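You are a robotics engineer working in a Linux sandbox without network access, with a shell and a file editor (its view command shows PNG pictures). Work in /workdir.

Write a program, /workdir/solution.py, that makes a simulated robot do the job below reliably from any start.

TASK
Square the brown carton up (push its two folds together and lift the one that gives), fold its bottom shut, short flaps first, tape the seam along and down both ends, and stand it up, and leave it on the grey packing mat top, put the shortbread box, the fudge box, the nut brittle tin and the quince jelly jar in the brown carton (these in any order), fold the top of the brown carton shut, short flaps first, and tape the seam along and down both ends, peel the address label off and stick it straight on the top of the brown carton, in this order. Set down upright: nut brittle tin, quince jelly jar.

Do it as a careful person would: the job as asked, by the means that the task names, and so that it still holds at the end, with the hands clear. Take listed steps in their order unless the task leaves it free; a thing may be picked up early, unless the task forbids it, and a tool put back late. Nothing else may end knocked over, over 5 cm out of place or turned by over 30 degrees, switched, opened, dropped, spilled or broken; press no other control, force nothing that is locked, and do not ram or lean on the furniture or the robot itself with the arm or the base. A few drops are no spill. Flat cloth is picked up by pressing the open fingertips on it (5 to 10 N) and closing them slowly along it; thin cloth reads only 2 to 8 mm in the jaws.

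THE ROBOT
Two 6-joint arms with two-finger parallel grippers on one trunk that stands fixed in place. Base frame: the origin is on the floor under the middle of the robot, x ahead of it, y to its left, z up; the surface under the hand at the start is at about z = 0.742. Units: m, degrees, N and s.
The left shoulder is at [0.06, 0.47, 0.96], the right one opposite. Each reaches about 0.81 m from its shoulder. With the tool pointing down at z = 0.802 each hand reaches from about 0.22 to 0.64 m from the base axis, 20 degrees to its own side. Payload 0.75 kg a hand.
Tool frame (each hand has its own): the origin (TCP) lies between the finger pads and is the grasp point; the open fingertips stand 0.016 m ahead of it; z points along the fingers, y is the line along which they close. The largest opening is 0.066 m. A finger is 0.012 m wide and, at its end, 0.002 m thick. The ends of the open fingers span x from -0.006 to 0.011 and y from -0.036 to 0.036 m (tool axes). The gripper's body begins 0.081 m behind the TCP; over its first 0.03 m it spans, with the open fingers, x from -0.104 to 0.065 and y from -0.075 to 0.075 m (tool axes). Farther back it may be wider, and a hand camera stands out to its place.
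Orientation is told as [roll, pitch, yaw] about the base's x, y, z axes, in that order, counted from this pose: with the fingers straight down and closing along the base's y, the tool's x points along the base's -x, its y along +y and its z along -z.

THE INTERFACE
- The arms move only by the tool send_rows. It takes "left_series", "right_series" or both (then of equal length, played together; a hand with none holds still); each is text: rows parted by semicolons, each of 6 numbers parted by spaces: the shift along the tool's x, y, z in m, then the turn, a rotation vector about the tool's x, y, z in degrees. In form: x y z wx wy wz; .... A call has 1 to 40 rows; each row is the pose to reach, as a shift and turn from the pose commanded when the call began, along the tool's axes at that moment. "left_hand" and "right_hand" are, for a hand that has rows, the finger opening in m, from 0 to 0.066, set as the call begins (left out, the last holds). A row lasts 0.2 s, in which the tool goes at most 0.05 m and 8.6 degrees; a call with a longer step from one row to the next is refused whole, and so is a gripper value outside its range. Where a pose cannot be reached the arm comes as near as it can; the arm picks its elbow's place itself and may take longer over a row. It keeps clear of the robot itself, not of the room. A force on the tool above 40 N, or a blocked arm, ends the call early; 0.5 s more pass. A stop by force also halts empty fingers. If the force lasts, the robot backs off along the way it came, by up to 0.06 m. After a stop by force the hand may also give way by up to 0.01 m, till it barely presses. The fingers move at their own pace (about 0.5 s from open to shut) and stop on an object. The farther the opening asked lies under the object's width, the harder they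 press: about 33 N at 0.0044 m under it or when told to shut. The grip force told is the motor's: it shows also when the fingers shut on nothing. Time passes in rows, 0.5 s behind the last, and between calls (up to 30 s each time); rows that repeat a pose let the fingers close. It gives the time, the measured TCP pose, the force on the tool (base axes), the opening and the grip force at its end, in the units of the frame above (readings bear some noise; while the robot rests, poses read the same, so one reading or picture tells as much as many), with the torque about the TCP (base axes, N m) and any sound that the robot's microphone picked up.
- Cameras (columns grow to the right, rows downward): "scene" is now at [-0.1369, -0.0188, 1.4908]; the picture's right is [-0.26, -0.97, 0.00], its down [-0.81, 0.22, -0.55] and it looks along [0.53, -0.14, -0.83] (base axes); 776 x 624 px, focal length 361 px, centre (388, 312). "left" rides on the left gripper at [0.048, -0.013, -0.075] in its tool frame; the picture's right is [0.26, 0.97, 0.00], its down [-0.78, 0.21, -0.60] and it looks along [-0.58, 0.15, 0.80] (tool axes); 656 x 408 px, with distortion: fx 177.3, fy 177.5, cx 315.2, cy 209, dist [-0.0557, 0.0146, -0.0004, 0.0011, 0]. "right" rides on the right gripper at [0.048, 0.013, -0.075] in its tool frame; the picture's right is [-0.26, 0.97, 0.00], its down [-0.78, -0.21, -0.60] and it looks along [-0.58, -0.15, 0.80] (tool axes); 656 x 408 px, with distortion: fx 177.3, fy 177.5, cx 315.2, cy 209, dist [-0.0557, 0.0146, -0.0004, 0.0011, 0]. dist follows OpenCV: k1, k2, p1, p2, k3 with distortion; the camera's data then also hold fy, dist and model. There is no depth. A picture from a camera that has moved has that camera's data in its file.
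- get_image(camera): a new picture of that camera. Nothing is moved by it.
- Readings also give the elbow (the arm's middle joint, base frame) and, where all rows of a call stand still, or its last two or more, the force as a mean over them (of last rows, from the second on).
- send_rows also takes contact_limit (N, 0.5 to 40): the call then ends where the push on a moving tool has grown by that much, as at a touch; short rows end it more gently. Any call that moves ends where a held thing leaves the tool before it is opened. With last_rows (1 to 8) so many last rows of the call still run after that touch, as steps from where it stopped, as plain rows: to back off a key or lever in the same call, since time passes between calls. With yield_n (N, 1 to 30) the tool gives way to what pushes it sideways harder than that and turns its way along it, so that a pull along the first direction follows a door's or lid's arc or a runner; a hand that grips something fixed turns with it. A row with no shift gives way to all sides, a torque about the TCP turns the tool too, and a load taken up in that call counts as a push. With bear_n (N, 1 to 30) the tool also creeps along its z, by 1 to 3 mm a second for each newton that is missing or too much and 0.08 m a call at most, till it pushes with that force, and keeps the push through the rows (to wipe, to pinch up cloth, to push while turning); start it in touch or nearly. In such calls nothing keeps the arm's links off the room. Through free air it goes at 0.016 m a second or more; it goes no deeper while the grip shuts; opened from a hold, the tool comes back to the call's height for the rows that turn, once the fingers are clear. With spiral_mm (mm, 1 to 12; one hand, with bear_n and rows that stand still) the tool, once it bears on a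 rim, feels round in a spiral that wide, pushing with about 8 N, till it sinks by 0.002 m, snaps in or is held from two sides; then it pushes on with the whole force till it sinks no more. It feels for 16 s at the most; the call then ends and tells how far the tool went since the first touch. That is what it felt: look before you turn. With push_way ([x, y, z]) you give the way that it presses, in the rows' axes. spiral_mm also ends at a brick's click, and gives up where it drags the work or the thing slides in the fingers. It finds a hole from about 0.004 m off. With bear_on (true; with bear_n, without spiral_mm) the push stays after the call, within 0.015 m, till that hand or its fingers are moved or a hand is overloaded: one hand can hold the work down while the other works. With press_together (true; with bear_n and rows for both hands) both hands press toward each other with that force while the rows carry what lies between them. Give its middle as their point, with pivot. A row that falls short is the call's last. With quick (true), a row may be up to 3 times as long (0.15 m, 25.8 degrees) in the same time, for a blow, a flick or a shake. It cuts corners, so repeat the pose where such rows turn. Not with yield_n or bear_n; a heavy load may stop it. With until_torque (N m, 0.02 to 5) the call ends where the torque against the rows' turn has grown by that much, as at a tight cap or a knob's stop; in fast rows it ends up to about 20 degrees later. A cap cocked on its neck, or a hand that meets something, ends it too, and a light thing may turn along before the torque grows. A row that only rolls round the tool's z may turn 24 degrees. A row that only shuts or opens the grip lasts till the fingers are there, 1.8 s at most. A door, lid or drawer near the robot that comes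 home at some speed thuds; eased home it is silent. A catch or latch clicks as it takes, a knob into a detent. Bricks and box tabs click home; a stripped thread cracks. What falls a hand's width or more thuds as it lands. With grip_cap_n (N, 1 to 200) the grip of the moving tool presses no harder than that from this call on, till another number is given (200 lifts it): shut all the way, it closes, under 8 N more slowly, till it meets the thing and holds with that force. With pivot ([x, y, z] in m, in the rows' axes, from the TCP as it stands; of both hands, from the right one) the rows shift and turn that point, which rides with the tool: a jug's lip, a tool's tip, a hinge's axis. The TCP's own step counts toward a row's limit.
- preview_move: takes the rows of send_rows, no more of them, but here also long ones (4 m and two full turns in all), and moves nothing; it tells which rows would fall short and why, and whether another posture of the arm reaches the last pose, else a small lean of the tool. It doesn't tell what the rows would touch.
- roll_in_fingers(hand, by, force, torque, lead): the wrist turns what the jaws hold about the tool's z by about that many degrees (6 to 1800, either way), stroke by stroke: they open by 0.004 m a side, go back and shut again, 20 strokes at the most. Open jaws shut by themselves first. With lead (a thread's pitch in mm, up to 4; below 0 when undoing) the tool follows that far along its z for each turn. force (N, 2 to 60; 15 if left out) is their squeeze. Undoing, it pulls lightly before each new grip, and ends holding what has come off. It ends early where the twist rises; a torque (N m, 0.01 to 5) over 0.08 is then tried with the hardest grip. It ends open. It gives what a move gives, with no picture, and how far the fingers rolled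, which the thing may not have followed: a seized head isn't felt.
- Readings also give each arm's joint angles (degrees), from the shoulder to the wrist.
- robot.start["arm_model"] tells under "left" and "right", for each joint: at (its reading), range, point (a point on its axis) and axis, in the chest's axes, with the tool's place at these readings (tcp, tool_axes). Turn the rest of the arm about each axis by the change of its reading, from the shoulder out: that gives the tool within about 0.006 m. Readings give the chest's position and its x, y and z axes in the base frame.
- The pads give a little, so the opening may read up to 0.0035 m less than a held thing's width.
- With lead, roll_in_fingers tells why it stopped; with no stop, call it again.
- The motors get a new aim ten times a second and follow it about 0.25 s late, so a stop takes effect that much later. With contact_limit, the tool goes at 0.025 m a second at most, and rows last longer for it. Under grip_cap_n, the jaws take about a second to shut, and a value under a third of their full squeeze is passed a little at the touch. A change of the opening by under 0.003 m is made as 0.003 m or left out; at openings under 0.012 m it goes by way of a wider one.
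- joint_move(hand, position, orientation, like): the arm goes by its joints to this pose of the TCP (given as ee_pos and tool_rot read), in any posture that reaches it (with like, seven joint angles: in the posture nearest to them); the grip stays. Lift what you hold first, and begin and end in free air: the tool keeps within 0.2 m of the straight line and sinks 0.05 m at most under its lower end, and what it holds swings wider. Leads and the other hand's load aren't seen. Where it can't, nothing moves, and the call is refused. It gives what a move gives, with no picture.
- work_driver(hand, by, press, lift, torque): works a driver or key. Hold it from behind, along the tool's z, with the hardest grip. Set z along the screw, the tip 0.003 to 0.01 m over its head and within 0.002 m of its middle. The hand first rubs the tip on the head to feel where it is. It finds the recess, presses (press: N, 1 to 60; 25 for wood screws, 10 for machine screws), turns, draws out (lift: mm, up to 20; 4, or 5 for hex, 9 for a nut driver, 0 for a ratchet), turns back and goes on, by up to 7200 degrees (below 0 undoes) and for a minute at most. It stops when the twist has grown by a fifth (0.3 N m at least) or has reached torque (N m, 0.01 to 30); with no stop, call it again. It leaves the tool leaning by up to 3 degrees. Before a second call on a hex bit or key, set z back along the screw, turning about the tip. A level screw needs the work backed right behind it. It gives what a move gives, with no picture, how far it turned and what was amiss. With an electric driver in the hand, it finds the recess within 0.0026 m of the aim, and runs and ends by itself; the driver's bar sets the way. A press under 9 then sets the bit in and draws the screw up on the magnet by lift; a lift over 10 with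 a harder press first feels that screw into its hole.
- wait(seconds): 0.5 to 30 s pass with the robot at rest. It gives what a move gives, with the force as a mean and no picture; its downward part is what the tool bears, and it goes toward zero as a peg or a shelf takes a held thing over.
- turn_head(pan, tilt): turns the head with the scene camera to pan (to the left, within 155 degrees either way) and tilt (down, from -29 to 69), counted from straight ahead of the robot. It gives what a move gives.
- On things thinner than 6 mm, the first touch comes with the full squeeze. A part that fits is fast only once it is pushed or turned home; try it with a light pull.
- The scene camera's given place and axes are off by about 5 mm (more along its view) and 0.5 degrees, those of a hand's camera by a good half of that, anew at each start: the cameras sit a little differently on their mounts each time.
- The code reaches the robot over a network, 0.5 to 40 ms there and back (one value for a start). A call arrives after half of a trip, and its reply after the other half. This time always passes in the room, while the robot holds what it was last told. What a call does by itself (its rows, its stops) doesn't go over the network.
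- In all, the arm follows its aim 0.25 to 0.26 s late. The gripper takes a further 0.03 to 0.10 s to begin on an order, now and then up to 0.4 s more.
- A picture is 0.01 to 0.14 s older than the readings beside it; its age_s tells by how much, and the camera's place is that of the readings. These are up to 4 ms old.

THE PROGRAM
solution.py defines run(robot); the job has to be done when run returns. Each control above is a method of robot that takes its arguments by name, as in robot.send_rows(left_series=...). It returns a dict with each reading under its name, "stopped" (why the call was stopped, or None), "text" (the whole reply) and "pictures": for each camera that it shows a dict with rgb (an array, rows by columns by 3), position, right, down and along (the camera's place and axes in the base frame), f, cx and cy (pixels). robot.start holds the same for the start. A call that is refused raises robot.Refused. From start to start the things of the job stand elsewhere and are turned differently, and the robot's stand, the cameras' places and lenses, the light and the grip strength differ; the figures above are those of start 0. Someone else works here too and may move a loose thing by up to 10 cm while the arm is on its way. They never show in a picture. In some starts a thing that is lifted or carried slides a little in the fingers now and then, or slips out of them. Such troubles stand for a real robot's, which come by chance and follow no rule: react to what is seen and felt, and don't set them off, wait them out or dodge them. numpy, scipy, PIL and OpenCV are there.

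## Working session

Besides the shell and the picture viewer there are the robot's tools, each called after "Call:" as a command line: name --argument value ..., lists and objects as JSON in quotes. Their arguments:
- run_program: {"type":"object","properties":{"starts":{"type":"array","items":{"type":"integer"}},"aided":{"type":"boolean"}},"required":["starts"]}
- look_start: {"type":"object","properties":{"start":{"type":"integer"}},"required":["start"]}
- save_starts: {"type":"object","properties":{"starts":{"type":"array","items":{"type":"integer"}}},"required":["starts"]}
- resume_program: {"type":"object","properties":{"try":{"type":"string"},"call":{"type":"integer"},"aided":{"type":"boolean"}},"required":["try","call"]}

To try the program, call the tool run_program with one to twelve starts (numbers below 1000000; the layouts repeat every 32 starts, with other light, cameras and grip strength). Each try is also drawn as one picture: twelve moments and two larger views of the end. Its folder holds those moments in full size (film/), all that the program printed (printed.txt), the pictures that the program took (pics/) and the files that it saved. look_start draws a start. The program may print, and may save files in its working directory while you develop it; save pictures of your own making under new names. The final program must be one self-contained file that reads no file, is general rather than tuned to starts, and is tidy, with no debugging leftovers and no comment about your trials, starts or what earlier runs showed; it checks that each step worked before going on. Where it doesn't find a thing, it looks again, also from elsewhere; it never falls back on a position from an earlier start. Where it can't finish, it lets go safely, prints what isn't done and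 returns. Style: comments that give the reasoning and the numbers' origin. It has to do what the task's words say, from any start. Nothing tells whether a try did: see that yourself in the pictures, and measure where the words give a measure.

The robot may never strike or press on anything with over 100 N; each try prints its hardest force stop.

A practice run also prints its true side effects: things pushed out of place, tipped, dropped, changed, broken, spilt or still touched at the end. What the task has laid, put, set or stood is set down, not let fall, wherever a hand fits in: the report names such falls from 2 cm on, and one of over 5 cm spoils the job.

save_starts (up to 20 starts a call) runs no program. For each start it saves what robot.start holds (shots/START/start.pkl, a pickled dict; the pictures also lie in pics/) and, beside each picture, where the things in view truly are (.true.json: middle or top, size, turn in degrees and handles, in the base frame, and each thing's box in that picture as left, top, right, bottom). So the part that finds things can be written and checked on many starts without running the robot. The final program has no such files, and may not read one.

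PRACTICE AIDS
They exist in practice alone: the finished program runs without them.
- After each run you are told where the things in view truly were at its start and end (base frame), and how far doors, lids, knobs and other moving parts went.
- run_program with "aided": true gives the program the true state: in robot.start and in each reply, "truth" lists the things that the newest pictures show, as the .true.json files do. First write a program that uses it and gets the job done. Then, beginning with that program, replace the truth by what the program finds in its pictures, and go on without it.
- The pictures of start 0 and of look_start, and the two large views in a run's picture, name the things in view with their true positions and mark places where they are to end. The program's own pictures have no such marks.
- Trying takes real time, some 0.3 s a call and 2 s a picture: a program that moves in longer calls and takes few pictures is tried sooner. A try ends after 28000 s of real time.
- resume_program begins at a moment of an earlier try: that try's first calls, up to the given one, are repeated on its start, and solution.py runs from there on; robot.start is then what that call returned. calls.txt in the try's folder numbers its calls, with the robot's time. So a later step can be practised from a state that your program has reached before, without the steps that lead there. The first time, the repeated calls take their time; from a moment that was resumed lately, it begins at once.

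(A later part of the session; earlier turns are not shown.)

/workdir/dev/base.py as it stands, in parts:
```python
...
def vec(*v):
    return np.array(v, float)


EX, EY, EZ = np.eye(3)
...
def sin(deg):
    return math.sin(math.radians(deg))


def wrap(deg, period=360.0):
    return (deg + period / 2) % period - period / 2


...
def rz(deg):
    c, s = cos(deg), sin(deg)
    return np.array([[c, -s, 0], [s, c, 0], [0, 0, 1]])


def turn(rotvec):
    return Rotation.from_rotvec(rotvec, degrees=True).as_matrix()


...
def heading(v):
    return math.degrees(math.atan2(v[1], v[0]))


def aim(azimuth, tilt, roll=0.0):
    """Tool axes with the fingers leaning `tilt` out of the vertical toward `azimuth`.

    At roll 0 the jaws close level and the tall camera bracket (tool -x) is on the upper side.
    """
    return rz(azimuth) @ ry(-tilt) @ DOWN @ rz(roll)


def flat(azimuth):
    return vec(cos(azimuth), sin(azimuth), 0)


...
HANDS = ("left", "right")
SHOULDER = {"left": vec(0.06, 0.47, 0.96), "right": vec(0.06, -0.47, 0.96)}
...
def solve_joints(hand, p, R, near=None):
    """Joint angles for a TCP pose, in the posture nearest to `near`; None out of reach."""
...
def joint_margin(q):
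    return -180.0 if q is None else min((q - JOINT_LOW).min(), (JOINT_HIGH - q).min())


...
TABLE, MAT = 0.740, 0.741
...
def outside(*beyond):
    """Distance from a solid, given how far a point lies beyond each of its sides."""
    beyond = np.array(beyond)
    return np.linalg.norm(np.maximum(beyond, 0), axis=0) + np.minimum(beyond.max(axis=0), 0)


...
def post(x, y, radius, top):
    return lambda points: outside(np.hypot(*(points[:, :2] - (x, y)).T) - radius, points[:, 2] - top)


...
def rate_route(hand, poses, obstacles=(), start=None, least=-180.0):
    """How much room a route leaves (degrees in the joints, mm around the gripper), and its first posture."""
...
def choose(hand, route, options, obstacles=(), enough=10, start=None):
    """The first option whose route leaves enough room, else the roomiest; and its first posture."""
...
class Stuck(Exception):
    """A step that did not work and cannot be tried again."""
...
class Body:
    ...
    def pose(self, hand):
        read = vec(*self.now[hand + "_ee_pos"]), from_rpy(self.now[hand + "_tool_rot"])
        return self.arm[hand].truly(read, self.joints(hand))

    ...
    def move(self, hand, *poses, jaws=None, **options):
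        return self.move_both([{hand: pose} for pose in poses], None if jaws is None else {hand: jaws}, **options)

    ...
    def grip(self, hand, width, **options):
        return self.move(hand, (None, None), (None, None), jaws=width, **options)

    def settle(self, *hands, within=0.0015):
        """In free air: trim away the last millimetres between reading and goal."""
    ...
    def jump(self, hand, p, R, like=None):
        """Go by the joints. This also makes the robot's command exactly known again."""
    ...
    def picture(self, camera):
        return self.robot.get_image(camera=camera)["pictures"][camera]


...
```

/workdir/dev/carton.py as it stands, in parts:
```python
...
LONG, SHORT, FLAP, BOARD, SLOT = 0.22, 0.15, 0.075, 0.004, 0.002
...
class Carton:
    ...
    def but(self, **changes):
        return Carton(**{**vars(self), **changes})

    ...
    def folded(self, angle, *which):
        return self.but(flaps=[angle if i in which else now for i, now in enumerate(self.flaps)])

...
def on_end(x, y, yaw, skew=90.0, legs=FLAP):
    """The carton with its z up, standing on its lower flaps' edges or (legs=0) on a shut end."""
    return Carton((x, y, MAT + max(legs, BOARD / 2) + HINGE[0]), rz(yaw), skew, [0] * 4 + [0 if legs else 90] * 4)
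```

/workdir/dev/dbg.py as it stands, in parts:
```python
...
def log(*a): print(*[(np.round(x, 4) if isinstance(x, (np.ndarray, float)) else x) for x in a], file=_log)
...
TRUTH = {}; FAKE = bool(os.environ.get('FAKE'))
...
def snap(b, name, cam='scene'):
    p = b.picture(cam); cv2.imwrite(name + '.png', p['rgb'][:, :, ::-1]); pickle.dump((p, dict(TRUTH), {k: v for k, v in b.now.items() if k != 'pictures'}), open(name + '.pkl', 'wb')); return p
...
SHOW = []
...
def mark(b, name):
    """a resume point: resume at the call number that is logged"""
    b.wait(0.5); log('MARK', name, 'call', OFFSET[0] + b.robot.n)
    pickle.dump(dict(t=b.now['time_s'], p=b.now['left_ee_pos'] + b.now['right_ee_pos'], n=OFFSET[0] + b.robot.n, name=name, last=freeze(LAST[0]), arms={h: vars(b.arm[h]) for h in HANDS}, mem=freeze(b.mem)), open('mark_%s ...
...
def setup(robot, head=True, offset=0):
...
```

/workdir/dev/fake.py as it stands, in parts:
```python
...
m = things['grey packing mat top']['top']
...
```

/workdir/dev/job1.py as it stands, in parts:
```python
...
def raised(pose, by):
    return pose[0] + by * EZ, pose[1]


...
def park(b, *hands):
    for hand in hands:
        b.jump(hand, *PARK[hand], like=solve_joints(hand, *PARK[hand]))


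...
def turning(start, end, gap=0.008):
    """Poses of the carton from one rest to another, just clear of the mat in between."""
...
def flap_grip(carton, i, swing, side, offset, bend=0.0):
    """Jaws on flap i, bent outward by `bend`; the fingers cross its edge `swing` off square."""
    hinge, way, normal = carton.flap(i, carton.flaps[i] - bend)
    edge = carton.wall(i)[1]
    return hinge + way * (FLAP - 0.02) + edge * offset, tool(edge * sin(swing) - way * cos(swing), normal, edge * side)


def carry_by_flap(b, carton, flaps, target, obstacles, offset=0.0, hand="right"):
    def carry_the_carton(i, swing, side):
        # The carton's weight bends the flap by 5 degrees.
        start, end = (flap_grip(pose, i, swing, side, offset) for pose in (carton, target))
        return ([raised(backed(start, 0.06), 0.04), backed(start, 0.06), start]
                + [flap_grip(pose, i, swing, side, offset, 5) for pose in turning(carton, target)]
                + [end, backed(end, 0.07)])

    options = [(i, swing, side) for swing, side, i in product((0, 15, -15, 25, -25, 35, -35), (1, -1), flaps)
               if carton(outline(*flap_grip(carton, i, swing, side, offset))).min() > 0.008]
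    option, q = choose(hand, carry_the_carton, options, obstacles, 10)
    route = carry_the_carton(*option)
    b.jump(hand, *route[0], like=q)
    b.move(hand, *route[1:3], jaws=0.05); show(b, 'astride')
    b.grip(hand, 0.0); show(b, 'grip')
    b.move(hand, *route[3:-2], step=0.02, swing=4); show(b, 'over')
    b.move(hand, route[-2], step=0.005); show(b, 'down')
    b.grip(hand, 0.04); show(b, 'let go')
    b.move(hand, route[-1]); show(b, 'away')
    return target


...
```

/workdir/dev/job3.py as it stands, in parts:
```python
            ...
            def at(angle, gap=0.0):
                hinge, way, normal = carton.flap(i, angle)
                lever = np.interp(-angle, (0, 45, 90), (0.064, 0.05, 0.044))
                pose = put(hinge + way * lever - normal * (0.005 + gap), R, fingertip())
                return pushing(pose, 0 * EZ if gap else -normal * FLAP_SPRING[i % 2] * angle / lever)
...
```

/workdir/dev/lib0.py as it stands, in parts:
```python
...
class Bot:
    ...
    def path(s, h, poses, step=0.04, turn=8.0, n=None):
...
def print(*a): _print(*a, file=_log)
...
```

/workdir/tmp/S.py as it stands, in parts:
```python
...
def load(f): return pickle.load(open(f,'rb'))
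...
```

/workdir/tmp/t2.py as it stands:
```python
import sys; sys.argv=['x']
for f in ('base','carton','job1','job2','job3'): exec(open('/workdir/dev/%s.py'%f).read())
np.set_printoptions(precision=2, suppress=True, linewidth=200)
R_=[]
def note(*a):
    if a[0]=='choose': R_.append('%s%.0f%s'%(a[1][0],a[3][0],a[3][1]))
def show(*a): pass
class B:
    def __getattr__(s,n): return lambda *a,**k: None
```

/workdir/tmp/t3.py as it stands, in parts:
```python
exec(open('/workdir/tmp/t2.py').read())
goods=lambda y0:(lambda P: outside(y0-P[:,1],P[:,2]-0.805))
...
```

View /workdir/runs/056_start4/J2.png

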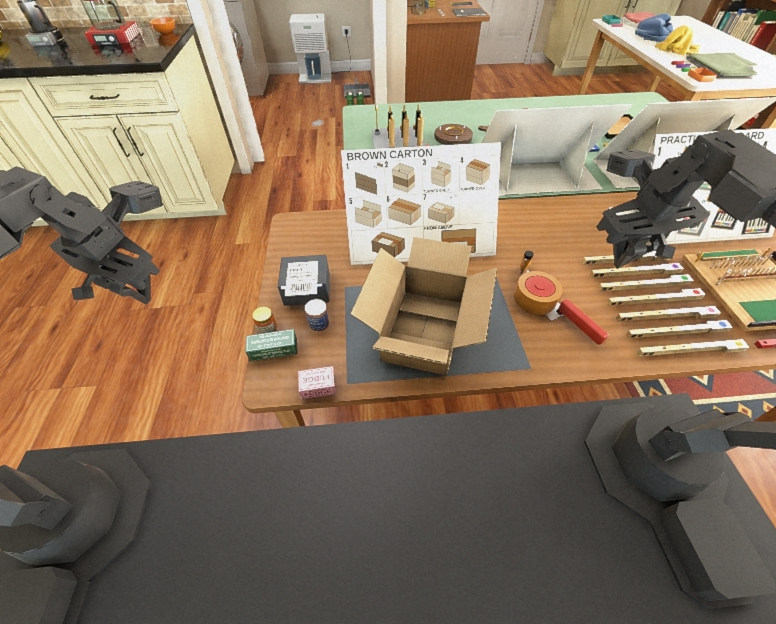

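```bash
cd /workdir && cat > tmp/lay.py <<'EOF'
import json,glob
def things(n):
    T={}
    for f in sorted(glob.glob(f'/workdir/shots/{n}/pics/*.true.json')):
        for t in json.load(open(f))['things']: T[t['name']]=t
    return T
if __name__=='__main__':
  for n in range(32):
    T=things(n); m=T['grey packing mat top']['top']
    print(n,m[:2],*['%s(%.2f %.2f %d)'%(k.split()[-2][:3],*T[k]['centre'][:2],T[k]['yaw']) if k in T else '-' for k in ('fudge box','shortbread box','nut brittle tin','quince jelly jar')],*['%s(%.2f %.2f %d)'%(k[:12],*T[k].get('centre',T[k].get('top'))[:2],T[k]['yaw']) for k in T if 'label' in k][:1])
  for k,v in things(4).items():
    if 'carton' not in k and any(w in k for w in ('fudge','short','tin','jar','label','feed','print','mat','gun')): print(v)
EOF
python3 tmp/lay.py
```

```text
0 [0.41, -0.16] fud(0.30 0.10 4) sho(0.32 0.21 125) bri(0.41 0.07 165) jel(0.45 0.23 -153) address labe(0.53 0.15 -90)
1 [0.51, -0.21] fud(0.42 0.08 -5) sho(0.51 0.16 -5) bri(0.52 0.05 -85) jel(0.33 -0.03 73) address labe(0.64 0.15 -93)
2 [0.46, -0.16] fud(0.35 0.11 -158) sho(0.35 0.21 -160) bri(0.45 0.10 3) jel(0.48 0.21 -100) address labe(0.60 0.14 -112)
3 [0.46, -0.11] fud(0.32 0.16 25) sho(0.38 0.25 -2) bri(0.42 0.13 -161) jel(0.48 0.27 -54) address labe(0.58 0.20 -90)
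4 [0.46, -0.16] fud(0.31 0.11 94) sho(0.42 0.22 -85) bri(0.49 0.12 -117) jel(0.49 0.24 -96) address labe(0.58 0.15 -90)
5 [0.41, -0.21] fud(0.30 0.06 0) sho(0.32 0.17 -1) bri(0.45 0.05 -94) jel(0.45 0.12 65) address labe(0.62 0.09 -88)
6 [0.46, -0.16] fud(0.34 0.14 -78) sho(0.34 0.22 -4) bri(0.43 0.11 -116) jel(0.44 0.20 -2) address labe(0.56 0.18 -120)
7 [0.46, -0.16] fud(0.32 0.10 132) sho(0.35 0.21 159) bri(0.46 0.10 -107) jel(0.47 0.21 -131) address labe(0.59 0.17 -76)
8 [0.46, -0.21] fud(0.33 0.03 79) sho(0.35 0.14 -36) bri(0.65 -0.12 168) jel(0.48 0.14 -102) address labe(0.58 0.10 -115)
9 [0.46, -0.16] fud(0.39 0.11 2) sho(0.39 0.22 -14) bri(0.49 0.12 -175) jel(0.51 0.21 135) address labe(0.66 0.13 -72)
10 [0.41, -0.26] fud(0.33 0.01 -28) sho(0.31 0.13 4) bri(0.43 0.00 180) jel(0.43 0.10 -176) address labe(0.55 0.04 -95)
11 [0.41, -0.21] fud(0.30 0.05 10) sho(0.31 0.15 -89) bri(0.47 0.08 -167) jel(0.45 0.18 -62) address labe(0.60 0.11 -64)
12 [0.46, -0.16] fud(0.35 0.11 3) sho(0.38 0.19 -3) bri(0.45 0.10 -30) jel(0.54 0.18 -13) address labe(0.64 0.14 -90)
13 [0.41, -0.21] fud(0.33 0.04 -1) sho(0.35 0.15 164) bri(0.60 -0.07 38) jel(0.47 0.07 -98) address labe(0.58 0.12 -82)
14 [0.41, -0.06] fud(0.28 0.20 89) sho(0.33 0.30 -2) bri(0.41 0.20 -90) jel(0.43 0.30 -90) address labe(0.53 0.25 -90)
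15 [0.46, -0.26] fud(0.31 -0.01 87) sho(0.36 0.08 -4) bri(0.42 0.00 -136) jel(0.48 0.10 -84) address labe(0.56 0.03 -94)
16 [0.51, -0.16] fud(0.39 0.07 177) sho(0.38 0.19 -84) bri(0.56 0.08 -173) jel(0.52 0.17 -105) address labe(0.67 0.17 -98)
17 [0.46, -0.16] fud(0.33 0.08 0) sho(0.39 0.18 66) bri(0.53 0.13 -114) jel(0.50 0.22 17) address labe(0.68 0.14 -111)
18 [0.51, -0.21] fud(0.39 0.06 44) sho(0.41 0.17 162) bri(0.48 0.06 -71) jel(0.53 0.14 -74) address labe(0.66 0.13 -91)
19 [0.46, -0.16] fud(0.38 0.10 106) sho(0.35 0.22 33) bri(0.50 0.12 51) jel(0.52 0.21 -24) address labe(0.66 0.15 -116)
20 [0.46, -0.21] fud(0.34 0.03 106) sho(0.35 0.15 -57) bri(0.50 0.10 -38) jel(0.49 0.18 -84) address labe(0.61 0.11 -87)
21 [0.46, -0.21] fud(0.32 0.04 24) sho(0.35 0.15 -49) bri(0.51 0.06 17) jel(0.46 0.15 172) address labe(0.64 0.09 -122)
22 [0.46, -0.16] fud(0.34 0.12 151) sho(0.38 0.22 13) bri(0.47 0.10 12) jel(0.50 0.17 -110) address labe(0.61 0.17 -76)
23 [0.51, -0.06] fud(0.39 0.23 139) sho(0.44 0.34 176) bri(0.52 0.22 6) jel(0.56 0.33 -101) address labe(0.66 0.23 -77)
24 [0.46, -0.26] fud(0.34 -0.03 -153) sho(0.31 0.12 -103) bri(0.48 0.03 -5) jel(0.40 0.10 -101) address labe(0.59 0.04 -116)
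25 [0.46, -0.16] fud(0.34 0.10 146) sho(0.38 0.21 134) bri(0.48 0.10 -19) jel(0.48 0.20 -90) address labe(0.58 0.15 -90)
26 [0.46, -0.11] fud(0.45 0.15 -69) sho(0.32 0.22 80) bri(0.62 0.07 6) jel(0.51 0.30 175) address labe(0.58 0.20 -90)
27 [0.46, -0.16] fud(0.32 0.11 -6) sho(0.36 0.20 11) bri(0.45 0.10 98) jel(0.51 0.23 -61) address labe(0.60 0.15 -92)
28 [0.46, -0.11] fud(0.36 0.15 -1) sho(0.36 0.25 -18) bri(0.46 0.15 137) jel(0.49 0.25 -95) address labe(0.60 0.23 -124)
29 [0.46, -0.26] fud(0.36 -0.02 -86) sho(0.31 0.10 103) bri(0.64 -0.07 95) jel(0.40 0.07 9) address labe(0.56 0.09 -123)
30 [0.46, -0.26] fud(0.34 -0.01 -140) sho(0.38 0.10 -2) bri(0.45 0.00 158) jel(0.48 0.12 -124) address labe(0.58 0.05 -90)
31 [0.51, -0.11] fud(0.37 0.15 43) sho(0.39 0.28 -22) bri(0.50 0.16 -112) jel(0.52 0.25 25) address labe(0.63 0.18 -80)
{'name': 'grey packing mat top', 'top': [0.46, -0.16, 0.741], 'size': [0.42, 0.3], 'yaw': -90.0}
{'name': 'shortbread box', 'centre': [0.419, 0.221, 0.76], 'size': [0.11, 0.046, 0.04], 'yaw': -85.0, 'tilt': 0, 'foot_top_z': [0.74, 0.78], 'box': [232, 368, 286, 403]}
{'name': 'fudge box', 'centre': [0.31, 0.113, 0.758], 'size': [0.075, 0.05, 0.036], 'yaw': 94.0, 'tilt': 0, 'foot_top_z': [0.74, 0.776], 'box': [287, 405, 326, 440]}
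{'name': 'nut brittle tin', 'centre': [0.491, 0.116, 0.771], 'size': [0.051, 0.051, 0.062], 'yaw': -117.0, 'tilt': 0, 'foot_top_z': [0.74, 0.802], 'box': [293, 337, 318, 369]}
{'name': 'quince jelly jar', 'centre': [0.486, 0.243, 0.769], 'size': [0.048, 0.048, 0.058], 'yaw': -96.0, 'tilt': 0, 'foot_top_z': [0.74, 0.798], 'box': [239, 346, 265, 374]}
{'name': 'address label', 'centre': [0.58, 0.15, 0.815], 'size': [0.076, 0.114, 0.0], 'yaw': -90.0, 'tilt': 0, 'foot_top_z': [0.814, 0.816], 'box': [273, 299, 306, 334]}
{'name': 'label feeder', 'centre': [0.606, 0.15, 0.777], 'size': [0.12, 0.118, 0.075], 'yaw': -90.0, 'tilt': 0, 'foot_top_z': [0.74, 0.815], 'box': [265, 292, 318, 344]}
```

```bash
cd /workdir && cat > dev/job4.py <<'EOF'


# ---------------------------------------------------------------- the goods

SIZES = {"nut brittle tin": (0.051, 0.051, 0.062), "quince jelly jar": (0.048, 0.048, 0.058),
         "fudge box": (0.075, 0.05, 0.036), "shortbread box": (0.11, 0.046, 0.04), "label feeder": (0.12, 0.118, 0.075)}


class Thing:
    """A box or can that stands at (x, y) on `floor`, its length along `yaw`."""

    def __init__(self, name, x, y, yaw=0.0, floor=TABLE):
        self.name, self.foot, self.yaw, self.size = name, vec(x, y, floor), yaw, vec(*SIZES[name])
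        self.round = self.size[0] == self.size[1]
        self.top = self.foot + self.size[2] * EZ

    def __call__(self, points):
        """The thing as an obstacle."""
        x, y, z = np.abs((points - self.foot) @ rz(self.yaw)).T
        half, above = self.size / 2, points[:, 2] - self.top[2]
        return outside(np.hypot(x, y) - half[0], above) if self.round else outside(x - half[0], y - half[1], above)

    def rim(self):
        """Points round its foot."""
        ring = np.array([flat(a) for a in range(0, 360, 15)])
        ring = ring if self.round else (ring * 1.5).clip(-1, 1)
        return self.foot + (ring * self.size / 2) @ rz(self.yaw).T

    def azimuths(self, hand):
        """The ways in which the fingers may lean with the jaws across its width, the handiest first."""
        reach = heading(self.foot - SHOULDER[hand])
        return [reach + a for a in (0, 30, -30, 60, -60, 90, -90)] if self.round else [reach + wrap(self.yaw - reach, 180)]

    def grasp(self, azimuth, tilt, roll):
        """High up, so that the gripper's rail stays above the carton's walls."""
        return self.top - (0.008 if self.round else 0.004) * EZ, aim(azimuth, tilt, roll)


def finger_room(pose, opening, obstacles):
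    """Room (m) around the fingers, wedges that widen by 17 degrees outward and by 13 and 24 to their sides."""
    points = np.array([(x, side * (opening / 2 + 0.003 + 0.3 * back), 0.016 - back) for back in np.arange(0, 0.07, 0.015)
                       for x in (-0.006 - 0.23 * back, 0.002, 0.011 + 0.44 * back) for side in (1, -1)])
    return min(solid(pose[0] + points @ pose[1].T).min() for solid in obstacles)


def plan_move(hand, thing, targets, obstacles, over):
    """A route that takes a thing to one of these places with its foot as high as `over`; None if there is none."""
    def fits(pose, opening):
        return (joint_margin(solve_joints(hand, *pose)) > -180 and finger_room(pose, opening, obstacles) > 0.003
                and rate_route(hand, [pose], obstacles, least=3)[1] is not None)

    def options():
        for tilt, roll in product((8, 16, 24, 34, 45), (0, 180)):
            picks = [a for a in thing.azimuths(hand) if fits(thing.grasp(a, tilt, roll), 0.066)]
            for target in targets if picks else ():
                drops = [a for a in target.azimuths(hand) if fits(target.grasp(a, tilt, roll), thing.size[1] + 0.006)]
                yield from product([target], picks[:2], drops[:2], [tilt], [roll], (0, 18))

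    def move_a_thing(target, pick, drop, tilt, roll, lean):
        start, end = thing.grasp(pick, tilt, roll), target.grasp(drop, tilt, roll)
        up = [(raised(pose, over - at.foot[2])[0], aim(azimuth, tilt + lean, roll)) for pose, at, azimuth in ((start, thing, pick), (end, target, drop))]
        return [up[0], raised(start, 0.05), start, raised(start, 0.05), *up, raised(end, 0.07), end, raised(end, 0.07), up[1]]

    try:
        option, q = choose(hand, move_a_thing, options(), obstacles, 6)
    except Stuck:
        return None
    return hand, thing, option[0], move_a_thing(*option), q


def move_thing(b, hand, thing, target, route, q):
    b.jump(hand, *route[0], like=q)
    b.move(hand, route[1], jaws=0.066)
    b.settle(hand); show(b, 'above')
    b.move(hand, route[2], step=0.015)
    b.grip(hand, 0.0); show(b, 'grip')
    b.holding = True
    b.move(hand, *route[3:7], step=0.025)
    b.settle(hand); show(b, 'over')
    b.move(hand, raised(route[7], 0.02), step=0.015)
    b.move(hand, raised(route[7], -0.004), step=0.004, contact_limit=10); show(b, 'down')
    b.holding = False
    b.grip(hand, thing.size[1] + 0.007)
    b.move(hand, *route[8:], step=0.02); show(b, 'free')


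def slots(carton, name, packed):
    """Free places for a thing in the carton: cans on the bare floor between the short flaps, boxes on those flaps."""
    spots = ((0, 0.034, 0.004), (0, -0.034, 0.004)) if Thing(name, 0, 0).round else ((0.059, 0, 0.011), (-0.059, 0, 0.011))
    places = [Thing(name, *(carton.centre + rz(carton.yaw) @ vec(x, y, 0))[:2], carton.yaw + 90, MAT + z) for x, y, z in spots]
    return [place for place in places if all(other(place.rim()).min() > 0 for other in packed)]


def free_spots(thing, mat, obstacles):
    """Places on the table beside the mat, the nearest to the robot's middle first."""
    spots = [Thing(thing.name, x, y, heading(vec(x, y, 0) - SHOULDER["right"]) + turned)
             for x in mat[0] + np.arange(-0.14, 0.1, 0.025) for y in mat[1] + np.arange(0, 0.34, 0.025)
             for turned in ((0,) if thing.round else (15, 45, -15))]
    spots = [spot for spot in spots if spot.rim()[:, 0].min() > mat[0] - 0.185
             and all(solid(spot.rim() + z * EZ).min() > 0.015 for solid in obstacles for z in (0.01, 0.11, 0.15))]
    return sorted(spots, key=lambda spot: np.linalg.norm(spot.foot[:2] - (0.2, 0)))


OVER_FLAPS, OVER_GOODS = 0.91, 0.825


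def plan_packing(carton, loose, packed, mat, obstacles):
    """The next move: a thing goes straight into the carton, or to a spot from which the right hand can take it there."""
    def around(thing):
        return [carton, *obstacles, *packed, *[other for other in loose if other is not thing]]

    for thing, hand in product(loose, ("right", "left")):
        if plan := plan_move(hand, thing, slots(carton, thing.name, packed), around(thing), OVER_FLAPS):
            return plan, True
    for thing in loose:
        for spot in free_spots(thing, mat, around(thing))[:40]:
            if plan_move("right", spot, slots(carton, thing.name, packed), around(thing), OVER_FLAPS):
                for hand in HANDS:
                    if plan := plan_move(hand, thing, [spot], around(thing), OVER_GOODS):
                        return plan, False
    raise Stuck("no hand can bring the %s to the carton" % loose[0].name)
EOF
cat > tmp/t4.py <<'EOF'
import sys,time; A=sys.argv[1:]
exec(open('/workdir/tmp/t2.py').read()); exec(open('/workdir/dev/job4.py').read()); sys.path.insert(0,'/workdir/tmp')
from lay import things
def trial(n,dx,y,yaw):
    T=things(n); m=T['grey packing mat top']['top']
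    loose=[Thing(k,*T[k]['centre'][:2],T[k]['yaw']) for k in list(SIZES)[:4]]; f=T['label feeder']; ob=[Thing('label feeder',*f['centre'][:2],f['yaw'])]
    c=on_end(m[0]+dx,np.clip(y,m[1]-0.095,m[1]+0.095),yaw,legs=0).folded(-54,0,1,2,3); packed=[]; out=[]
    try:
        while loose and len(out)<10:
            R_.clear(); (hand,th,to,route,q),done=plan_packing(c,loose,packed,m,ob)
            i=loose.index(th); out.append('%s:%s%s%s'%(th.name.split()[-2][:3],hand[0].upper(),R_[-1].split('(')[0][1:],'' if done else '(%.2f,%.2f)'%tuple(to.foot[:2])))
            if done: loose.pop(i); packed.append(to)
            else: loose[i]=to
    except Stuck as e: out.append('STUCK '+','.join(t.name.split()[-2][:3] for t in loose))
    return m[:2],out
for n in (range(32) if len(A)<4 else map(int,A[3:])):
    t=time.time(); m,o=trial(n,*map(float,A[:3])); print(n,m,'%.0fs'%(time.time()-t),*o,flush=True)
EOF
(timeout 500 python3 tmp/t4.py 0 -0.25 -15 0 1 2 3 4 5 6 7 8 9 10 11 12 13 14 15 > tmp/o1.txt &  timeout 500 python3 tmp/t4.py 0 -0.25 -15 16 17 18 19 20 21 22 23 24 25 26 27 28 29 30 31 > tmp/o2.txt; wait); cat tmp/o1.txt tmp/o2.txt
```

```text
0 [0.41, -0.16] 2s bri:R8 jel:L21(0.27,-0.01) jel:R7 STUCK fud,shoTraceback (most recent call last):
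  File "/workdir/tmp/t4.py", line 17, in <module>
    t=time.time(); m,o=trial(n,*map(float,A[:3])); print(n,m,'%.0fs'%(time.time()-t),*o,flush=True)
                       ~~~~~^^^^^^^^^^^^^^^^^^^^^
  File "/workdir/tmp/t4.py", line 6, in trial
    loose=[Thing(k,*T[k]['centre'][:2],T[k]['yaw']) for k in list(SIZES)[:4]]; f=T['label feeder']; ob=[Thing('label feeder',*f['centre'][:2],f['yaw'])]
                                                                                 ~^^^^^^^^^^^^^^^^
KeyError: 'label feeder'
Traceback (most recent call last):
  File "/workdir/tmp/t4.py", line 17, in <module>
    t=time.time(); m,o=trial(n,*map(float,A[:3])); print(n,m,'%.0fs'%(time.time()-t),*o,flush=True)
                       ~~~~~^^^^^^^^^^^^^^^^^^^^^
  File "/workdir/tmp/t4.py", line 6, in trial
    loose=[Thing(k,*T[k]['centre'][:2],T[k]['yaw']) for k in list(SIZES)[:4]]; f=T['label feeder']; ob=[Thing('label feeder',*f['centre'][:2],f['yaw'])]
                                                                                 ~^^^^^^^^^^^^^^^^
KeyError: 'label feeder'
```

```bash
cd /workdir && python3 - <<'EOF'
s=open('tmp/t4.py').read()
s=s.replace("f=T['label feeder']; ob=[Thing('label feeder',*f['centre'][:2],f['yaw'])]","f=T['address label']; ob=[Thing('label feeder',*(vec(*f['centre'])+0.026*flat(f['yaw']+90))[:2],f['yaw'])]")
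s=s.replace("folded(-54,0,1,2,3)","folded(-54,0,2).folded(-68,1,3)")
open('tmp/t4.py','w').write(s)
EOF
cat > tmp/all.sh <<'EOF'
#!/bin/bash
# run a per-layout script on all 32 layouts with two processes
(timeout 550 python3 "$@" $(seq 0 15) > /workdir/tmp/o1.txt 2>&1 &  timeout 550 python3 "$@" $(seq 16 31) > /workdir/tmp/o2.txt 2>&1; wait); cat /workdir/tmp/o1.txt /workdir/tmp/o2.txt
EOF
chmod +x tmp/all.sh; tmp/all.sh tmp/t4.py 0 -0.25 -15
```

```text
0 [0.41, -0.16] 2s bri:R8 jel:L21(0.27,-0.01) jel:R7 STUCK fud,sho
1 [0.51, -0.21] 2s bri:R5 jel:R22 STUCK fud,sho
2 [0.46, -0.16] 2s bri:R8 jel:L21(0.32,-0.01) jel:R22 STUCK fud,sho
3 [0.46, -0.11] 2s bri:R6 jel:L25(0.32,-0.01) jel:R8 STUCK fud,sho
4 [0.46, -0.16] 2s bri:R3 jel:L21(0.32,-0.01) jel:R8 STUCK fud,sho
5 [0.41, -0.21] 2s bri:R10 jel:L21(0.27,-0.01) jel:R7 STUCK fud,sho
6 [0.46, -0.16] 2s bri:R9 jel:L21(0.32,-0.01) jel:R8 STUCK fud,sho
7 [0.46, -0.16] 2s bri:R6 jel:L21(0.32,-0.01) jel:R8 STUCK fud,sho
8 [0.46, -0.21] 7s jel:L16(0.32,-0.06) jel:R8 sho:L11(0.42,-0.01) sho:R4 STUCK bri,fud
9 [0.46, -0.16] 3s bri:L24(0.32,-0.01) bri:R26 jel:L21(0.32,-0.01) jel:R8 STUCK fud,sho
10 [0.41, -0.26] 2s bri:R13 jel:L25(0.27,-0.04) jel:R7 STUCK fud,sho
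11 [0.41, -0.21] 2s bri:R10 jel:L25(0.27,-0.03) jel:R7 STUCK fud,sho
12 [0.46, -0.16] 2s bri:R6 jel:L21(0.32,-0.01) jel:R22 STUCK fud,sho
13 [0.41, -0.21] 2s bri:R7 jel:L19(0.27,-0.03) jel:R7 STUCK fud,sho
14 [0.41, -0.06] 2s bri:L29(0.27,0.02) bri:R9 jel:L27(0.27,0.02) jel:R6 STUCK fud,sho
15 [0.46, -0.26] 2s bri:R12 jel:L13(0.34,-0.08) jel:R4 STUCK fud,sho
16 [0.51, -0.16] 2s bri:L9(0.37,-0.01) bri:R24 jel:L20(0.37,-0.01) jel:R10 STUCK fud,sho
17 [0.46, -0.16] 2s bri:L18(0.32,-0.01) bri:R26 jel:L21(0.32,-0.01) jel:R8 STUCK fud,sho
18 [0.51, -0.21] 2s bri:R11 jel:L15(0.37,-0.03) jel:R10 STUCK fud,sho
19 [0.46, -0.16] 2s bri:L21(0.32,-0.01) bri:R26 jel:L21(0.32,-0.01) jel:R8 STUCK fud,sho
20 [0.46, -0.21] 2s bri:R6 jel:L16(0.32,-0.06) jel:R2 STUCK fud,sho
21 [0.46, -0.21] 2s bri:R5 jel:L21(0.32,-0.03) jel:R8 STUCK fud,sho
22 [0.46, -0.16] 2s bri:R6 jel:L21(0.32,-0.01) jel:R8 STUCK fud,sho
23 [0.51, -0.06] 2s bri:L25(0.37,0.02) bri:R10 jel:L24(0.37,0.02) jel:R7 STUCK fud,sho
24 [0.46, -0.26] 3s bri:R8 sho:R4 STUCK jel,fud
25 [0.46, -0.16] 2s bri:R6 jel:L21(0.32,-0.01) jel:R8 STUCK fud,sho
26 [0.46, -0.11] 2s bri:L7(0.32,-0.01) bri:R7 jel:L25(0.32,-0.01) jel:R6 STUCK fud,sho
27 [0.46, -0.16] 2s bri:R6 jel:L21(0.32,-0.01) jel:R22 STUCK fud,sho
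28 [0.46, -0.11] 2s bri:L26(0.32,-0.01) bri:R7 jel:L25(0.32,-0.01) jel:R6 STUCK fud,sho
29 [0.46, -0.26] 2s jel:R7 sho:R6 STUCK bri,fud
30 [0.46, -0.26] 2s bri:R11 jel:L13(0.34,-0.08) jel:R4 STUCK fud,sho
31 [0.51, -0.11] 3s bri:L20(0.37,-0.01) bri:R7 jel:L20(0.37,-0.01) jel:R2 STUCK fud,sho
```

```bash
cd /workdir && python3 - <<'EOF'
s=open('dev/job4.py').read()
s=s.replace('''    def __init__(self, name, x, y, yaw=0.0, floor=TABLE):
        self.name, self.foot, self.yaw, self.size = name, vec(x, y, floor), yaw, vec(*SIZES[name])
''','''    def __init__(self, name, x, y, yaw=0.0, floor=TABLE, lean=0.0):
        self.name, self.foot, self.yaw, self.size = name, vec(x, y, floor), yaw, vec(*SIZES[name])
        self.lean = lean  # about its length, while it is being set down
''')
s=s.replace('''        return self.top - (0.008 if self.round else 0.004) * EZ, aim(azimuth, tilt, roll)
''','''        lean = turn(self.lean * flat(self.yaw))
        height = self.size[2] - (0.008 if self.round else 0.004)
        return self.foot + lean[:, 2] * height + abs(sin(self.lean)) * self.size[1] / 2 * EZ, lean @ aim(azimuth, tilt, roll)
''')
s=s.replace("np.arange(0, 0.07, 0.015)","np.arange(0, 0.08, 0.015)")
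s=s.replace('''    spots = ((0, 0.034, 0.004), (0, -0.034, 0.004)) if Thing(name, 0, 0).round else ((0.059, 0, 0.011), (-0.059, 0, 0.011))
    places = [Thing(name, *(carton.centre + rz(carton.yaw) @ vec(x, y, 0))[:2], carton.yaw + 90, MAT + z) for x, y, z in spots]
''','''    x, y, floor, lean = (0, 0.034, BOARD, 0) if Thing(name, 0, 0).round else (0.066, 0, 2 * BOARD, -11)
    places = [Thing(name, *(carton.centre + rz(carton.yaw) @ vec(x, y, 0) * side)[:2], carton.yaw + 90, MAT + floor, lean * side)
              for side in (1, -1)]
''')
s=s.replace('''    for thing, hand in product(loose, ("right", "left")):
        if plan := plan_move(hand, thing, slots(carton, thing.name, packed), around(thing), OVER_FLAPS):
            return plan, True
    for thing in loose:
''','''    # The boxes go in first: the taller cans would leave the fingers no room beside them.
    due = [thing for thing in loose if not thing.round] or loose
    for thing, hand in product(due, ("right", "left")):
        if plan := plan_move(hand, thing, slots(carton, thing.name, packed), around(thing), OVER_FLAPS):
            return plan, True
    for thing in sorted(loose, key=lambda thing: thing.round):
''')
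open('dev/job4.py','w').write(s)
s=open('tmp/t4.py').read()
s=s.replace("folded(-54,0,2).folded(-68,1,3)","folded(-56,0,1,2,3)")
open('tmp/t4.py','w').write(s)
EOF
tmp/all.sh tmp/t4.py 0 -0.25 -15
```

```text
0 [0.41, -0.16] 4s fud:L23(0.27,-0.01) fud:R1 sho:L18(0.27,-0.01) sho:R3 bri:R8 STUCK jel
1 [0.51, -0.21] 1s fud:L23(0.37,0.04) fud:R6 sho:L23(0.37,0.07) sho:R3 bri:R5 jel:R25
2 [0.46, -0.16] 1s fud:R1 sho:L22(0.32,-0.01) sho:R3 bri:R8 jel:L22(0.32,-0.01) jel:R25
3 [0.46, -0.11] 4s fud:L8(0.32,-0.01) fud:R1 sho:L12(0.32,-0.01) sho:R3 bri:R5 STUCK jel
4 [0.46, -0.16] 10s fud:R6 bri:L23(0.32,-0.01) bri:L25(0.32,-0.01) bri:L25(0.32,-0.01) bri:L25(0.32,-0.01) bri:L25(0.32,-0.01) bri:L25(0.32,-0.01) bri:L25(0.32,-0.01) bri:L25(0.32,-0.01) bri:L25(0.32,-0.01)
5 [0.41, -0.21] 4s fud:R1 sho:L18(0.27,-0.01) sho:R3 bri:R10 STUCK jel
6 [0.46, -0.16] 1s fud:L21(0.32,-0.01) fud:R5 sho:L22(0.32,-0.01) sho:R3 bri:R9 jel:L22(0.32,-0.01) jel:R6
7 [0.46, -0.16] 1s fud:L22(0.32,-0.01) fud:R5 sho:L22(0.32,-0.01) sho:R3 bri:R6 jel:L22(0.32,-0.01) jel:R6
8 [0.46, -0.21] 4s fud:R6 sho:L22(0.32,-0.01) sho:R3 jel:L22(0.32,-0.01) jel:R25 STUCK bri
9 [0.46, -0.16] 2s fud:L22(0.32,-0.01) fud:R5 sho:L22(0.32,-0.01) sho:R3 bri:L25(0.32,-0.01) bri:R27 jel:L22(0.32,-0.01) jel:R6
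10 [0.41, -0.26] 4s fud:R1 sho:L18(0.27,-0.01) sho:R3 bri:R13 STUCK jel
11 [0.41, -0.21] 4s fud:R1 sho:L18(0.27,-0.01) sho:R3 bri:R10 STUCK jel
12 [0.46, -0.16] 1s fud:L22(0.32,-0.01) fud:R5 sho:L22(0.32,-0.01) sho:R3 bri:R6 jel:L22(0.32,-0.01) jel:R25
13 [0.41, -0.21] 4s fud:R1 sho:L18(0.27,-0.01) sho:R3 bri:R6 STUCK jel
14 [0.41, -0.06] 1s fud:L15(0.27,0.04) fud:R-1 sho:L20(0.27,0.07) sho:R2 bri:L29(0.27,0.02) bri:R9 jel:L27(0.27,0.02) jel:R9
15 [0.46, -0.26] 1s fud:R1 sho:L22(0.32,-0.01) sho:R3 bri:R10 jel:L22(0.32,-0.01) jel:R6
16 [0.51, -0.16] 1s fud:L16(0.37,-0.01) fud:R6 sho:L16(0.37,-0.01) sho:R3 bri:L9(0.37,-0.01) bri:R24 jel:L20(0.37,-0.01) jel:R7
17 [0.46, -0.16] 1s fud:R1 sho:L22(0.32,-0.01) sho:R3 bri:L18(0.32,-0.01) bri:R27 jel:L22(0.32,-0.01) jel:R6
18 [0.51, -0.21] 1s fud:R1 sho:L16(0.37,-0.01) sho:R3 bri:R11 jel:L19(0.37,-0.01) jel:R7
19 [0.46, -0.16] 2s fud:L22(0.32,-0.01) fud:R5 sho:L22(0.32,-0.01) sho:R3 bri:L21(0.32,-0.01) bri:R27 jel:L22(0.32,-0.01) jel:R6
20 [0.46, -0.21] 1s fud:R3 sho:L22(0.32,-0.01) sho:R3 bri:R6 jel:L22(0.32,-0.01) jel:R6
21 [0.46, -0.21] 1s fud:R1 sho:L22(0.32,-0.01) sho:R3 bri:R5 jel:L22(0.32,-0.01) jel:R6
22 [0.46, -0.16] 1s fud:L22(0.32,-0.01) fud:R5 sho:L22(0.32,-0.01) sho:R3 bri:R6 jel:L22(0.32,-0.01) jel:R6
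23 [0.51, -0.06] 3s fud:L6(0.37,0.04) fud:R1 sho:L10(0.37,0.04) sho:R3 bri:L25(0.37,0.02) bri:R16 STUCK jel
24 [0.46, -0.26] 1s fud:R1 sho:L22(0.32,-0.01) sho:R3 bri:R8 jel:L22(0.32,-0.01) jel:R6
25 [0.46, -0.16] 1s fud:L22(0.32,-0.01) fud:R5 sho:L22(0.32,-0.01) sho:R3 bri:R6 jel:L22(0.32,-0.01) jel:R6
26 [0.46, -0.11] 4s fud:L8(0.32,-0.01) fud:R1 sho:L12(0.32,-0.01) sho:R3 bri:L7(0.32,-0.01) bri:R10 STUCK jel
27 [0.46, -0.16] 1s fud:L22(0.32,-0.01) fud:R5 sho:L22(0.32,-0.01) sho:R3 bri:R6 jel:L22(0.32,-0.01) jel:R25
28 [0.46, -0.11] 4s fud:L8(0.32,-0.01) fud:R1 sho:L12(0.32,-0.01) sho:R3 bri:L26(0.32,-0.01) bri:R10 STUCK jel
29 [0.46, -0.26] 2s fud:R1 sho:R3 jel:R7 STUCK bri
30 [0.46, -0.26] 1s fud:R1 sho:L22(0.32,-0.01) sho:R3 bri:R11 jel:L22(0.32,-0.01) jel:R6
31 [0.51, -0.11] 3s fud:L13(0.37,-0.01) fud:R3 sho:L8(0.37,-0.01) sho:R0 bri:L20(0.37,-0.01) bri:R8 STUCK jel
```

```bash
cd /workdir && python3 - <<'EOF'
s=open('dev/job4.py').read()
s=s.replace('''    x, y, floor, lean = (0, 0.034, BOARD, 0) if Thing(name, 0, 0).round else (0.066, 0, 2 * BOARD, -11)
    places = [Thing(name, *(carton.centre + rz(carton.yaw) @ vec(x, y, 0) * side)[:2], carton.yaw + 90, MAT + floor, lean * side)
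              for side in (1, -1)]
''','''    yaw = wrap(carton.yaw, 180)
    spots = (((0, -0.026, BOARD, 0), (0, 0.038, BOARD, 0)) if Thing(name, 0, 0).round
             else ((0.066, 0, 2 * BOARD, -11), (-0.066, 0, 2 * BOARD, 11)))
    places = [Thing(name, *(carton.centre + rz(yaw) @ vec(x, y, 0))[:2], yaw + 90, MAT + floor, lean) for x, y, floor, lean in spots]
''')
s=s.replace("product((8, 16, 24, 34, 45), (0, 180))","product((8, 0, 16, 24, 34, 45), (0, 180))")
s=s.replace('''    for thing in sorted(loose, key=lambda thing: thing.round):
''','''    crowding = [thing for thing in loose if thing not in due and min(box(thing.rim()).min() for box in due) < 0.03]
    for thing in due + crowding:
''')
s=s.replace(".min() > 0.015 for solid in obstacles",".min() > 0.03 for solid in obstacles")
open('dev/job4.py','w').write(s)
EOF
tmp/all.sh tmp/t4.py 0 -0.25 -15 | sed -E 's/\(0\.[0-9]+,-?0\.[0-9]+\)//g'; tmp/all.sh tmp/t4.py 0 -0.16 -20 | grep STUCK
```

```text
0 [0.41, -0.16] 1s fud:L23 fud:R12 sho:L23 sho:R15 bri:R8 jel:L22 jel:R23
1 [0.51, -0.21] 1s fud:L23 fud:R6 sho:L23 sho:R3 bri:R4 jel:R23
2 [0.46, -0.16] 1s fud:R1 sho:L22 sho:R15 bri:R8 jel:L22 jel:R10
3 [0.46, -0.11] 1s fud:L8 fud:R12 sho:L19 sho:R15 bri:R5 jel:L25 jel:R7
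4 [0.46, -0.16] 2s fud:R6 jel:L22 sho:L29 sho:R3 bri:R-2 jel:R10
5 [0.41, -0.21] 1s fud:R10 sho:L24 sho:R15 bri:R13 jel:L22 jel:R23
6 [0.46, -0.16] 1s fud:L21 fud:R12 sho:L22 sho:R15 bri:R9 jel:L22 jel:R10
7 [0.46, -0.16] 1s fud:L22 fud:R12 sho:L22 sho:R15 bri:R8 jel:L22 jel:R10
8 [0.46, -0.21] 4s fud:R12 sho:L22 sho:R15 jel:L22 jel:R23 STUCK bri
9 [0.46, -0.16] 1s fud:L22 fud:R12 sho:L22 sho:R15 bri:L25 bri:R25 jel:L22 jel:R23
10 [0.41, -0.26] 0s fud:R12 sho:L23 sho:R15 bri:R13 jel:R0
11 [0.41, -0.21] 1s fud:R12 sho:L25 sho:R15 bri:R10 jel:L22 jel:R10
12 [0.46, -0.16] 1s fud:L22 fud:R12 sho:L22 sho:R15 bri:R8 jel:L22 jel:R10
13 [0.41, -0.21] 1s fud:R9 sho:L24 sho:R15 bri:R6 jel:L19 jel:R10
14 [0.41, -0.06] 2s fud:L16 fud:R5 sho:L20 sho:R7 bri:L29 bri:R9 jel:L27 jel:R7
15 [0.46, -0.26] 1s fud:R12 sho:L22 sho:R15 bri:R10 jel:L22 jel:R23
16 [0.51, -0.16] 1s fud:L16 fud:R12 sho:L16 sho:R15 bri:L9 bri:R24 jel:L20 jel:R23
17 [0.46, -0.16] 1s fud:R1 sho:L22 sho:R15 bri:L18 bri:R25 jel:L22 jel:R23
18 [0.51, -0.21] 1s fud:R1 sho:L16 sho:R15 bri:R11 jel:L19 jel:R9
19 [0.46, -0.16] 1s fud:L22 fud:R12 sho:L22 sho:R15 bri:L21 bri:R25 jel:L22 jel:R23
20 [0.46, -0.21] 1s fud:R10 sho:L22 sho:R15 bri:R8 jel:L22 jel:R10
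21 [0.46, -0.21] 1s fud:R10 sho:L22 sho:R15 bri:R6 jel:L22 jel:R10
22 [0.46, -0.16] 1s fud:L22 fud:R12 sho:L22 sho:R15 bri:R8 jel:L22 jel:R10
23 [0.51, -0.06] 2s fud:L6 fud:R1 sho:L17 sho:R3 bri:L25 bri:R7 jel:L24 jel:R4
24 [0.46, -0.26] 0s fud:R1 sho:L22 sho:R15 bri:R12 jel:R7
25 [0.46, -0.16] 1s fud:L22 fud:R12 sho:L22 sho:R15 bri:R8 jel:L22 jel:R10
26 [0.46, -0.11] 1s fud:L8 fud:R12 sho:L19 sho:R15 bri:L7 bri:R10 jel:L25 jel:R7
27 [0.46, -0.16] 1s fud:L22 fud:R12 sho:L22 sho:R15 bri:R8 jel:L22 jel:R10
28 [0.46, -0.11] 1s fud:L8 fud:R12 sho:L19 sho:R15 bri:L26 bri:R10 jel:L25 jel:R7
29 [0.46, -0.26] 2s fud:R11 sho:R3 jel:R7 STUCK bri
30 [0.46, -0.26] 1s fud:R12 sho:L22 sho:R15 bri:R11 jel:L22 jel:R23
31 [0.51, -0.11] 2s fud:L13 fud:R4 sho:L15 sho:R9 bri:L20 bri:R8 jel:L20 jel:R8
4 [0.46, -0.16] 1s fud:R2 jel:L29(0.32,0.04) STUCK bri,jel,sho
8 [0.46, -0.21] 2s fud:R-2 sho:L10(0.32,0.07) sho:R4 jel:L28(0.32,0.04) jel:R9 STUCK bri
10 [0.41, -0.26] 0s STUCK bri,jel,fud,sho
13 [0.41, -0.21] 2s fud:R1 sho:L15(0.27,0.07) sho:R7 jel:R2 STUCK bri
24 [0.46, -0.26] 0s STUCK bri,jel,fud,sho
29 [0.46, -0.26] 1s sho:R3 fud:L6(0.32,0.04) fud:R11 jel:R7 STUCK bri
30 [0.46, -0.26] 0s STUCK bri,jel,fud,sho
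```

```bash
cd /workdir && python3 - <<'EOF'
s=open('dev/job1.py').read()
s=s.replace('def carry_by_flap(b, carton, flaps, target, obstacles, offset=0.0, hand="right"):','def carry_by_flap(b, carton, flaps, target, obstacles, offset=0.0, hand="right", lift=0.008):')
s=s.replace("[flap_grip(pose, i, swing, side, offset, 5) for pose in turning(carton, target)]","[flap_grip(pose, i, swing, side, offset, 5 if lift else 0) for pose in turning(carton, target, lift)]")
open('dev/job1.py','w').write(s)
EOF
cat > dev/e21.py <<'EOF'


look = true_carton
def true_things(b, old=None):
    if FAKE and old: return old
    FAKE or b.picture('scene')
    return [Thing(k, *TRUTH[k]['centre'][:2], TRUTH[k]['yaw'], TRUTH[k]['centre'][2] - SIZES[k][2] / 2) for k in ([t.name for t in old] if old is not None else list(SIZES)[:4])]
def run(robot):
    b = setup(robot, False); m = (0.46, -0.16); f = TRUTH['label feeder']; ob = [Thing('label feeder', *f['centre'][:2], f['yaw']), post(m[0] + 0.05, m[1] - 0.29, 0.055, 0.80)]
    try:
        c = look(b, b.mem['c']); show(b, 'J'); loose = true_things(b); packed = []
        c = carry_by_flap(b, c, range(4), c.but(centre=(0.45, -0.245, c.centre[2]), R=rz(-15 if abs(c.yaw) < 90 else 165)), ob + loose, lift=0); park(b, 'right'); c = look(b, c); show(b, 'slid')
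        while loose:
            (hand, th, to, route, q), done = plan_packing(c, loose, packed, m, ob); SHOW[:] = [th.name]; log(hand, th.name, th.foot, to.foot, to.yaw)
            move_thing(b, hand, th, to, route, q); park(b, hand); i = loose.index(th)
            if done: loose.pop(i); packed.append(to)
            else: loose[i] = to
            loose = true_things(b, loose) if loose else []; c = look(b, c); show(b, 'after')
        snap(b, 'K'); SHOW[:] = list(SIZES)[:4]; show(b, 'K'); b.mem['c'] = c; mark(b, 'K')
    except Stuck as e: log('STUCK', e)
EOF
./mk job1 job2 job3 job4 e21 && MARK=J python3 dev/fake.py 4; grep -v '^#' tmp/fake/log.txt | cut -c1-170 | tail -20
```

```text
fake 4 ok: calls 70 time 124
r move_a_thing room -57 (<<run_path>.Thing object at 0x7fa67d5a4350>, 44.91031376122333, 75.0, 24, 180, 0) [ 62  41  53 172 -63  19] <- q4 at 20/25
r move_a_thing room 5 (<<run_path>.Thing object at 0x7fa67d5a53d0>, 81.91486632719173, 75.0, 24, 180, 18) [ 63  40  60  19  41 151] <- q6 at 3/27
l move_a_thing room -180 None None 
r move_a_thing room -180 None None 
r move_a_thing room -180 None None 
r move_a_thing room 15 (<<run_path>.Thing object at 0x7fa663435750>, 60.52411099675425, -62.4567536907761, 8, 0, 0) [61 30 66  0 76  0] 
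l move_a_thing room 18 (<<run_path>.Thing object at 0x7fa66307a0d0>, -28.05154039297196, -61.557071375636646, 8, 0, 0) [28 26 90  0 56  0] 
left quince jelly jar [0.486 0.243 0.74 ] [ 0.32 -0.01  0.74] 60.5241
r move_a_thing room -180 None None 
l move_a_thing room -180 None None 
r move_a_thing room 6 (<<run_path>.Thing object at 0x7fa663437850>, 81.03751102542181, 75.0, 24, 180, 18) [ 62  35  70  21  37 148] <- obst1 pt[-0.08 -0.02 -0.11] at 22/2
l move_a_thing room 29 (<<run_path>.Thing object at 0x7fa66307ac50>, -85.0, -98.9624889745782, 8, 0, 0) [ 32  21 101   8  54 -58] 
left shortbread box [0.419 0.221 0.74 ] [0.32  0.115 0.74 ] 81.0375
r move_a_thing room 6 (<<run_path>.Thing object at 0x7fa663435850>, 81.03751102542181, 75.0, 24, 180, 18) [ 62  35  70  21  37 148] <- obst1 pt[-0.08 -0.02 -0.11] at 22/2
right shortbread box [0.32  0.115 0.74 ] [ 0.3862 -0.2279  0.749 ] 75.0
r move_a_thing room 3 (<<run_path>.Thing object at 0x7fa663435750>, 53.66570855660137, 123.20606055205882, 45, 0, 0) [54 60 21  0 54  0] <- q2 at 5/26
right nut brittle tin [0.491 0.116 0.74 ] [ 0.4598 -0.2083  0.745 ] 75.0
r move_a_thing room 5 (<<run_path>.Thing object at 0x7fa67d58bd50>, 90.52411099675425, 57.5432463092239, 0, 180, 0) [ 61  37  54   0  89 150] <- obst1 pt[-0.1   0.02 -0.1
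right quince jelly jar [ 0.32 -0.01  0.74] [ 0.4433 -0.2701  0.745 ] 75.0
MARK K call 498
```

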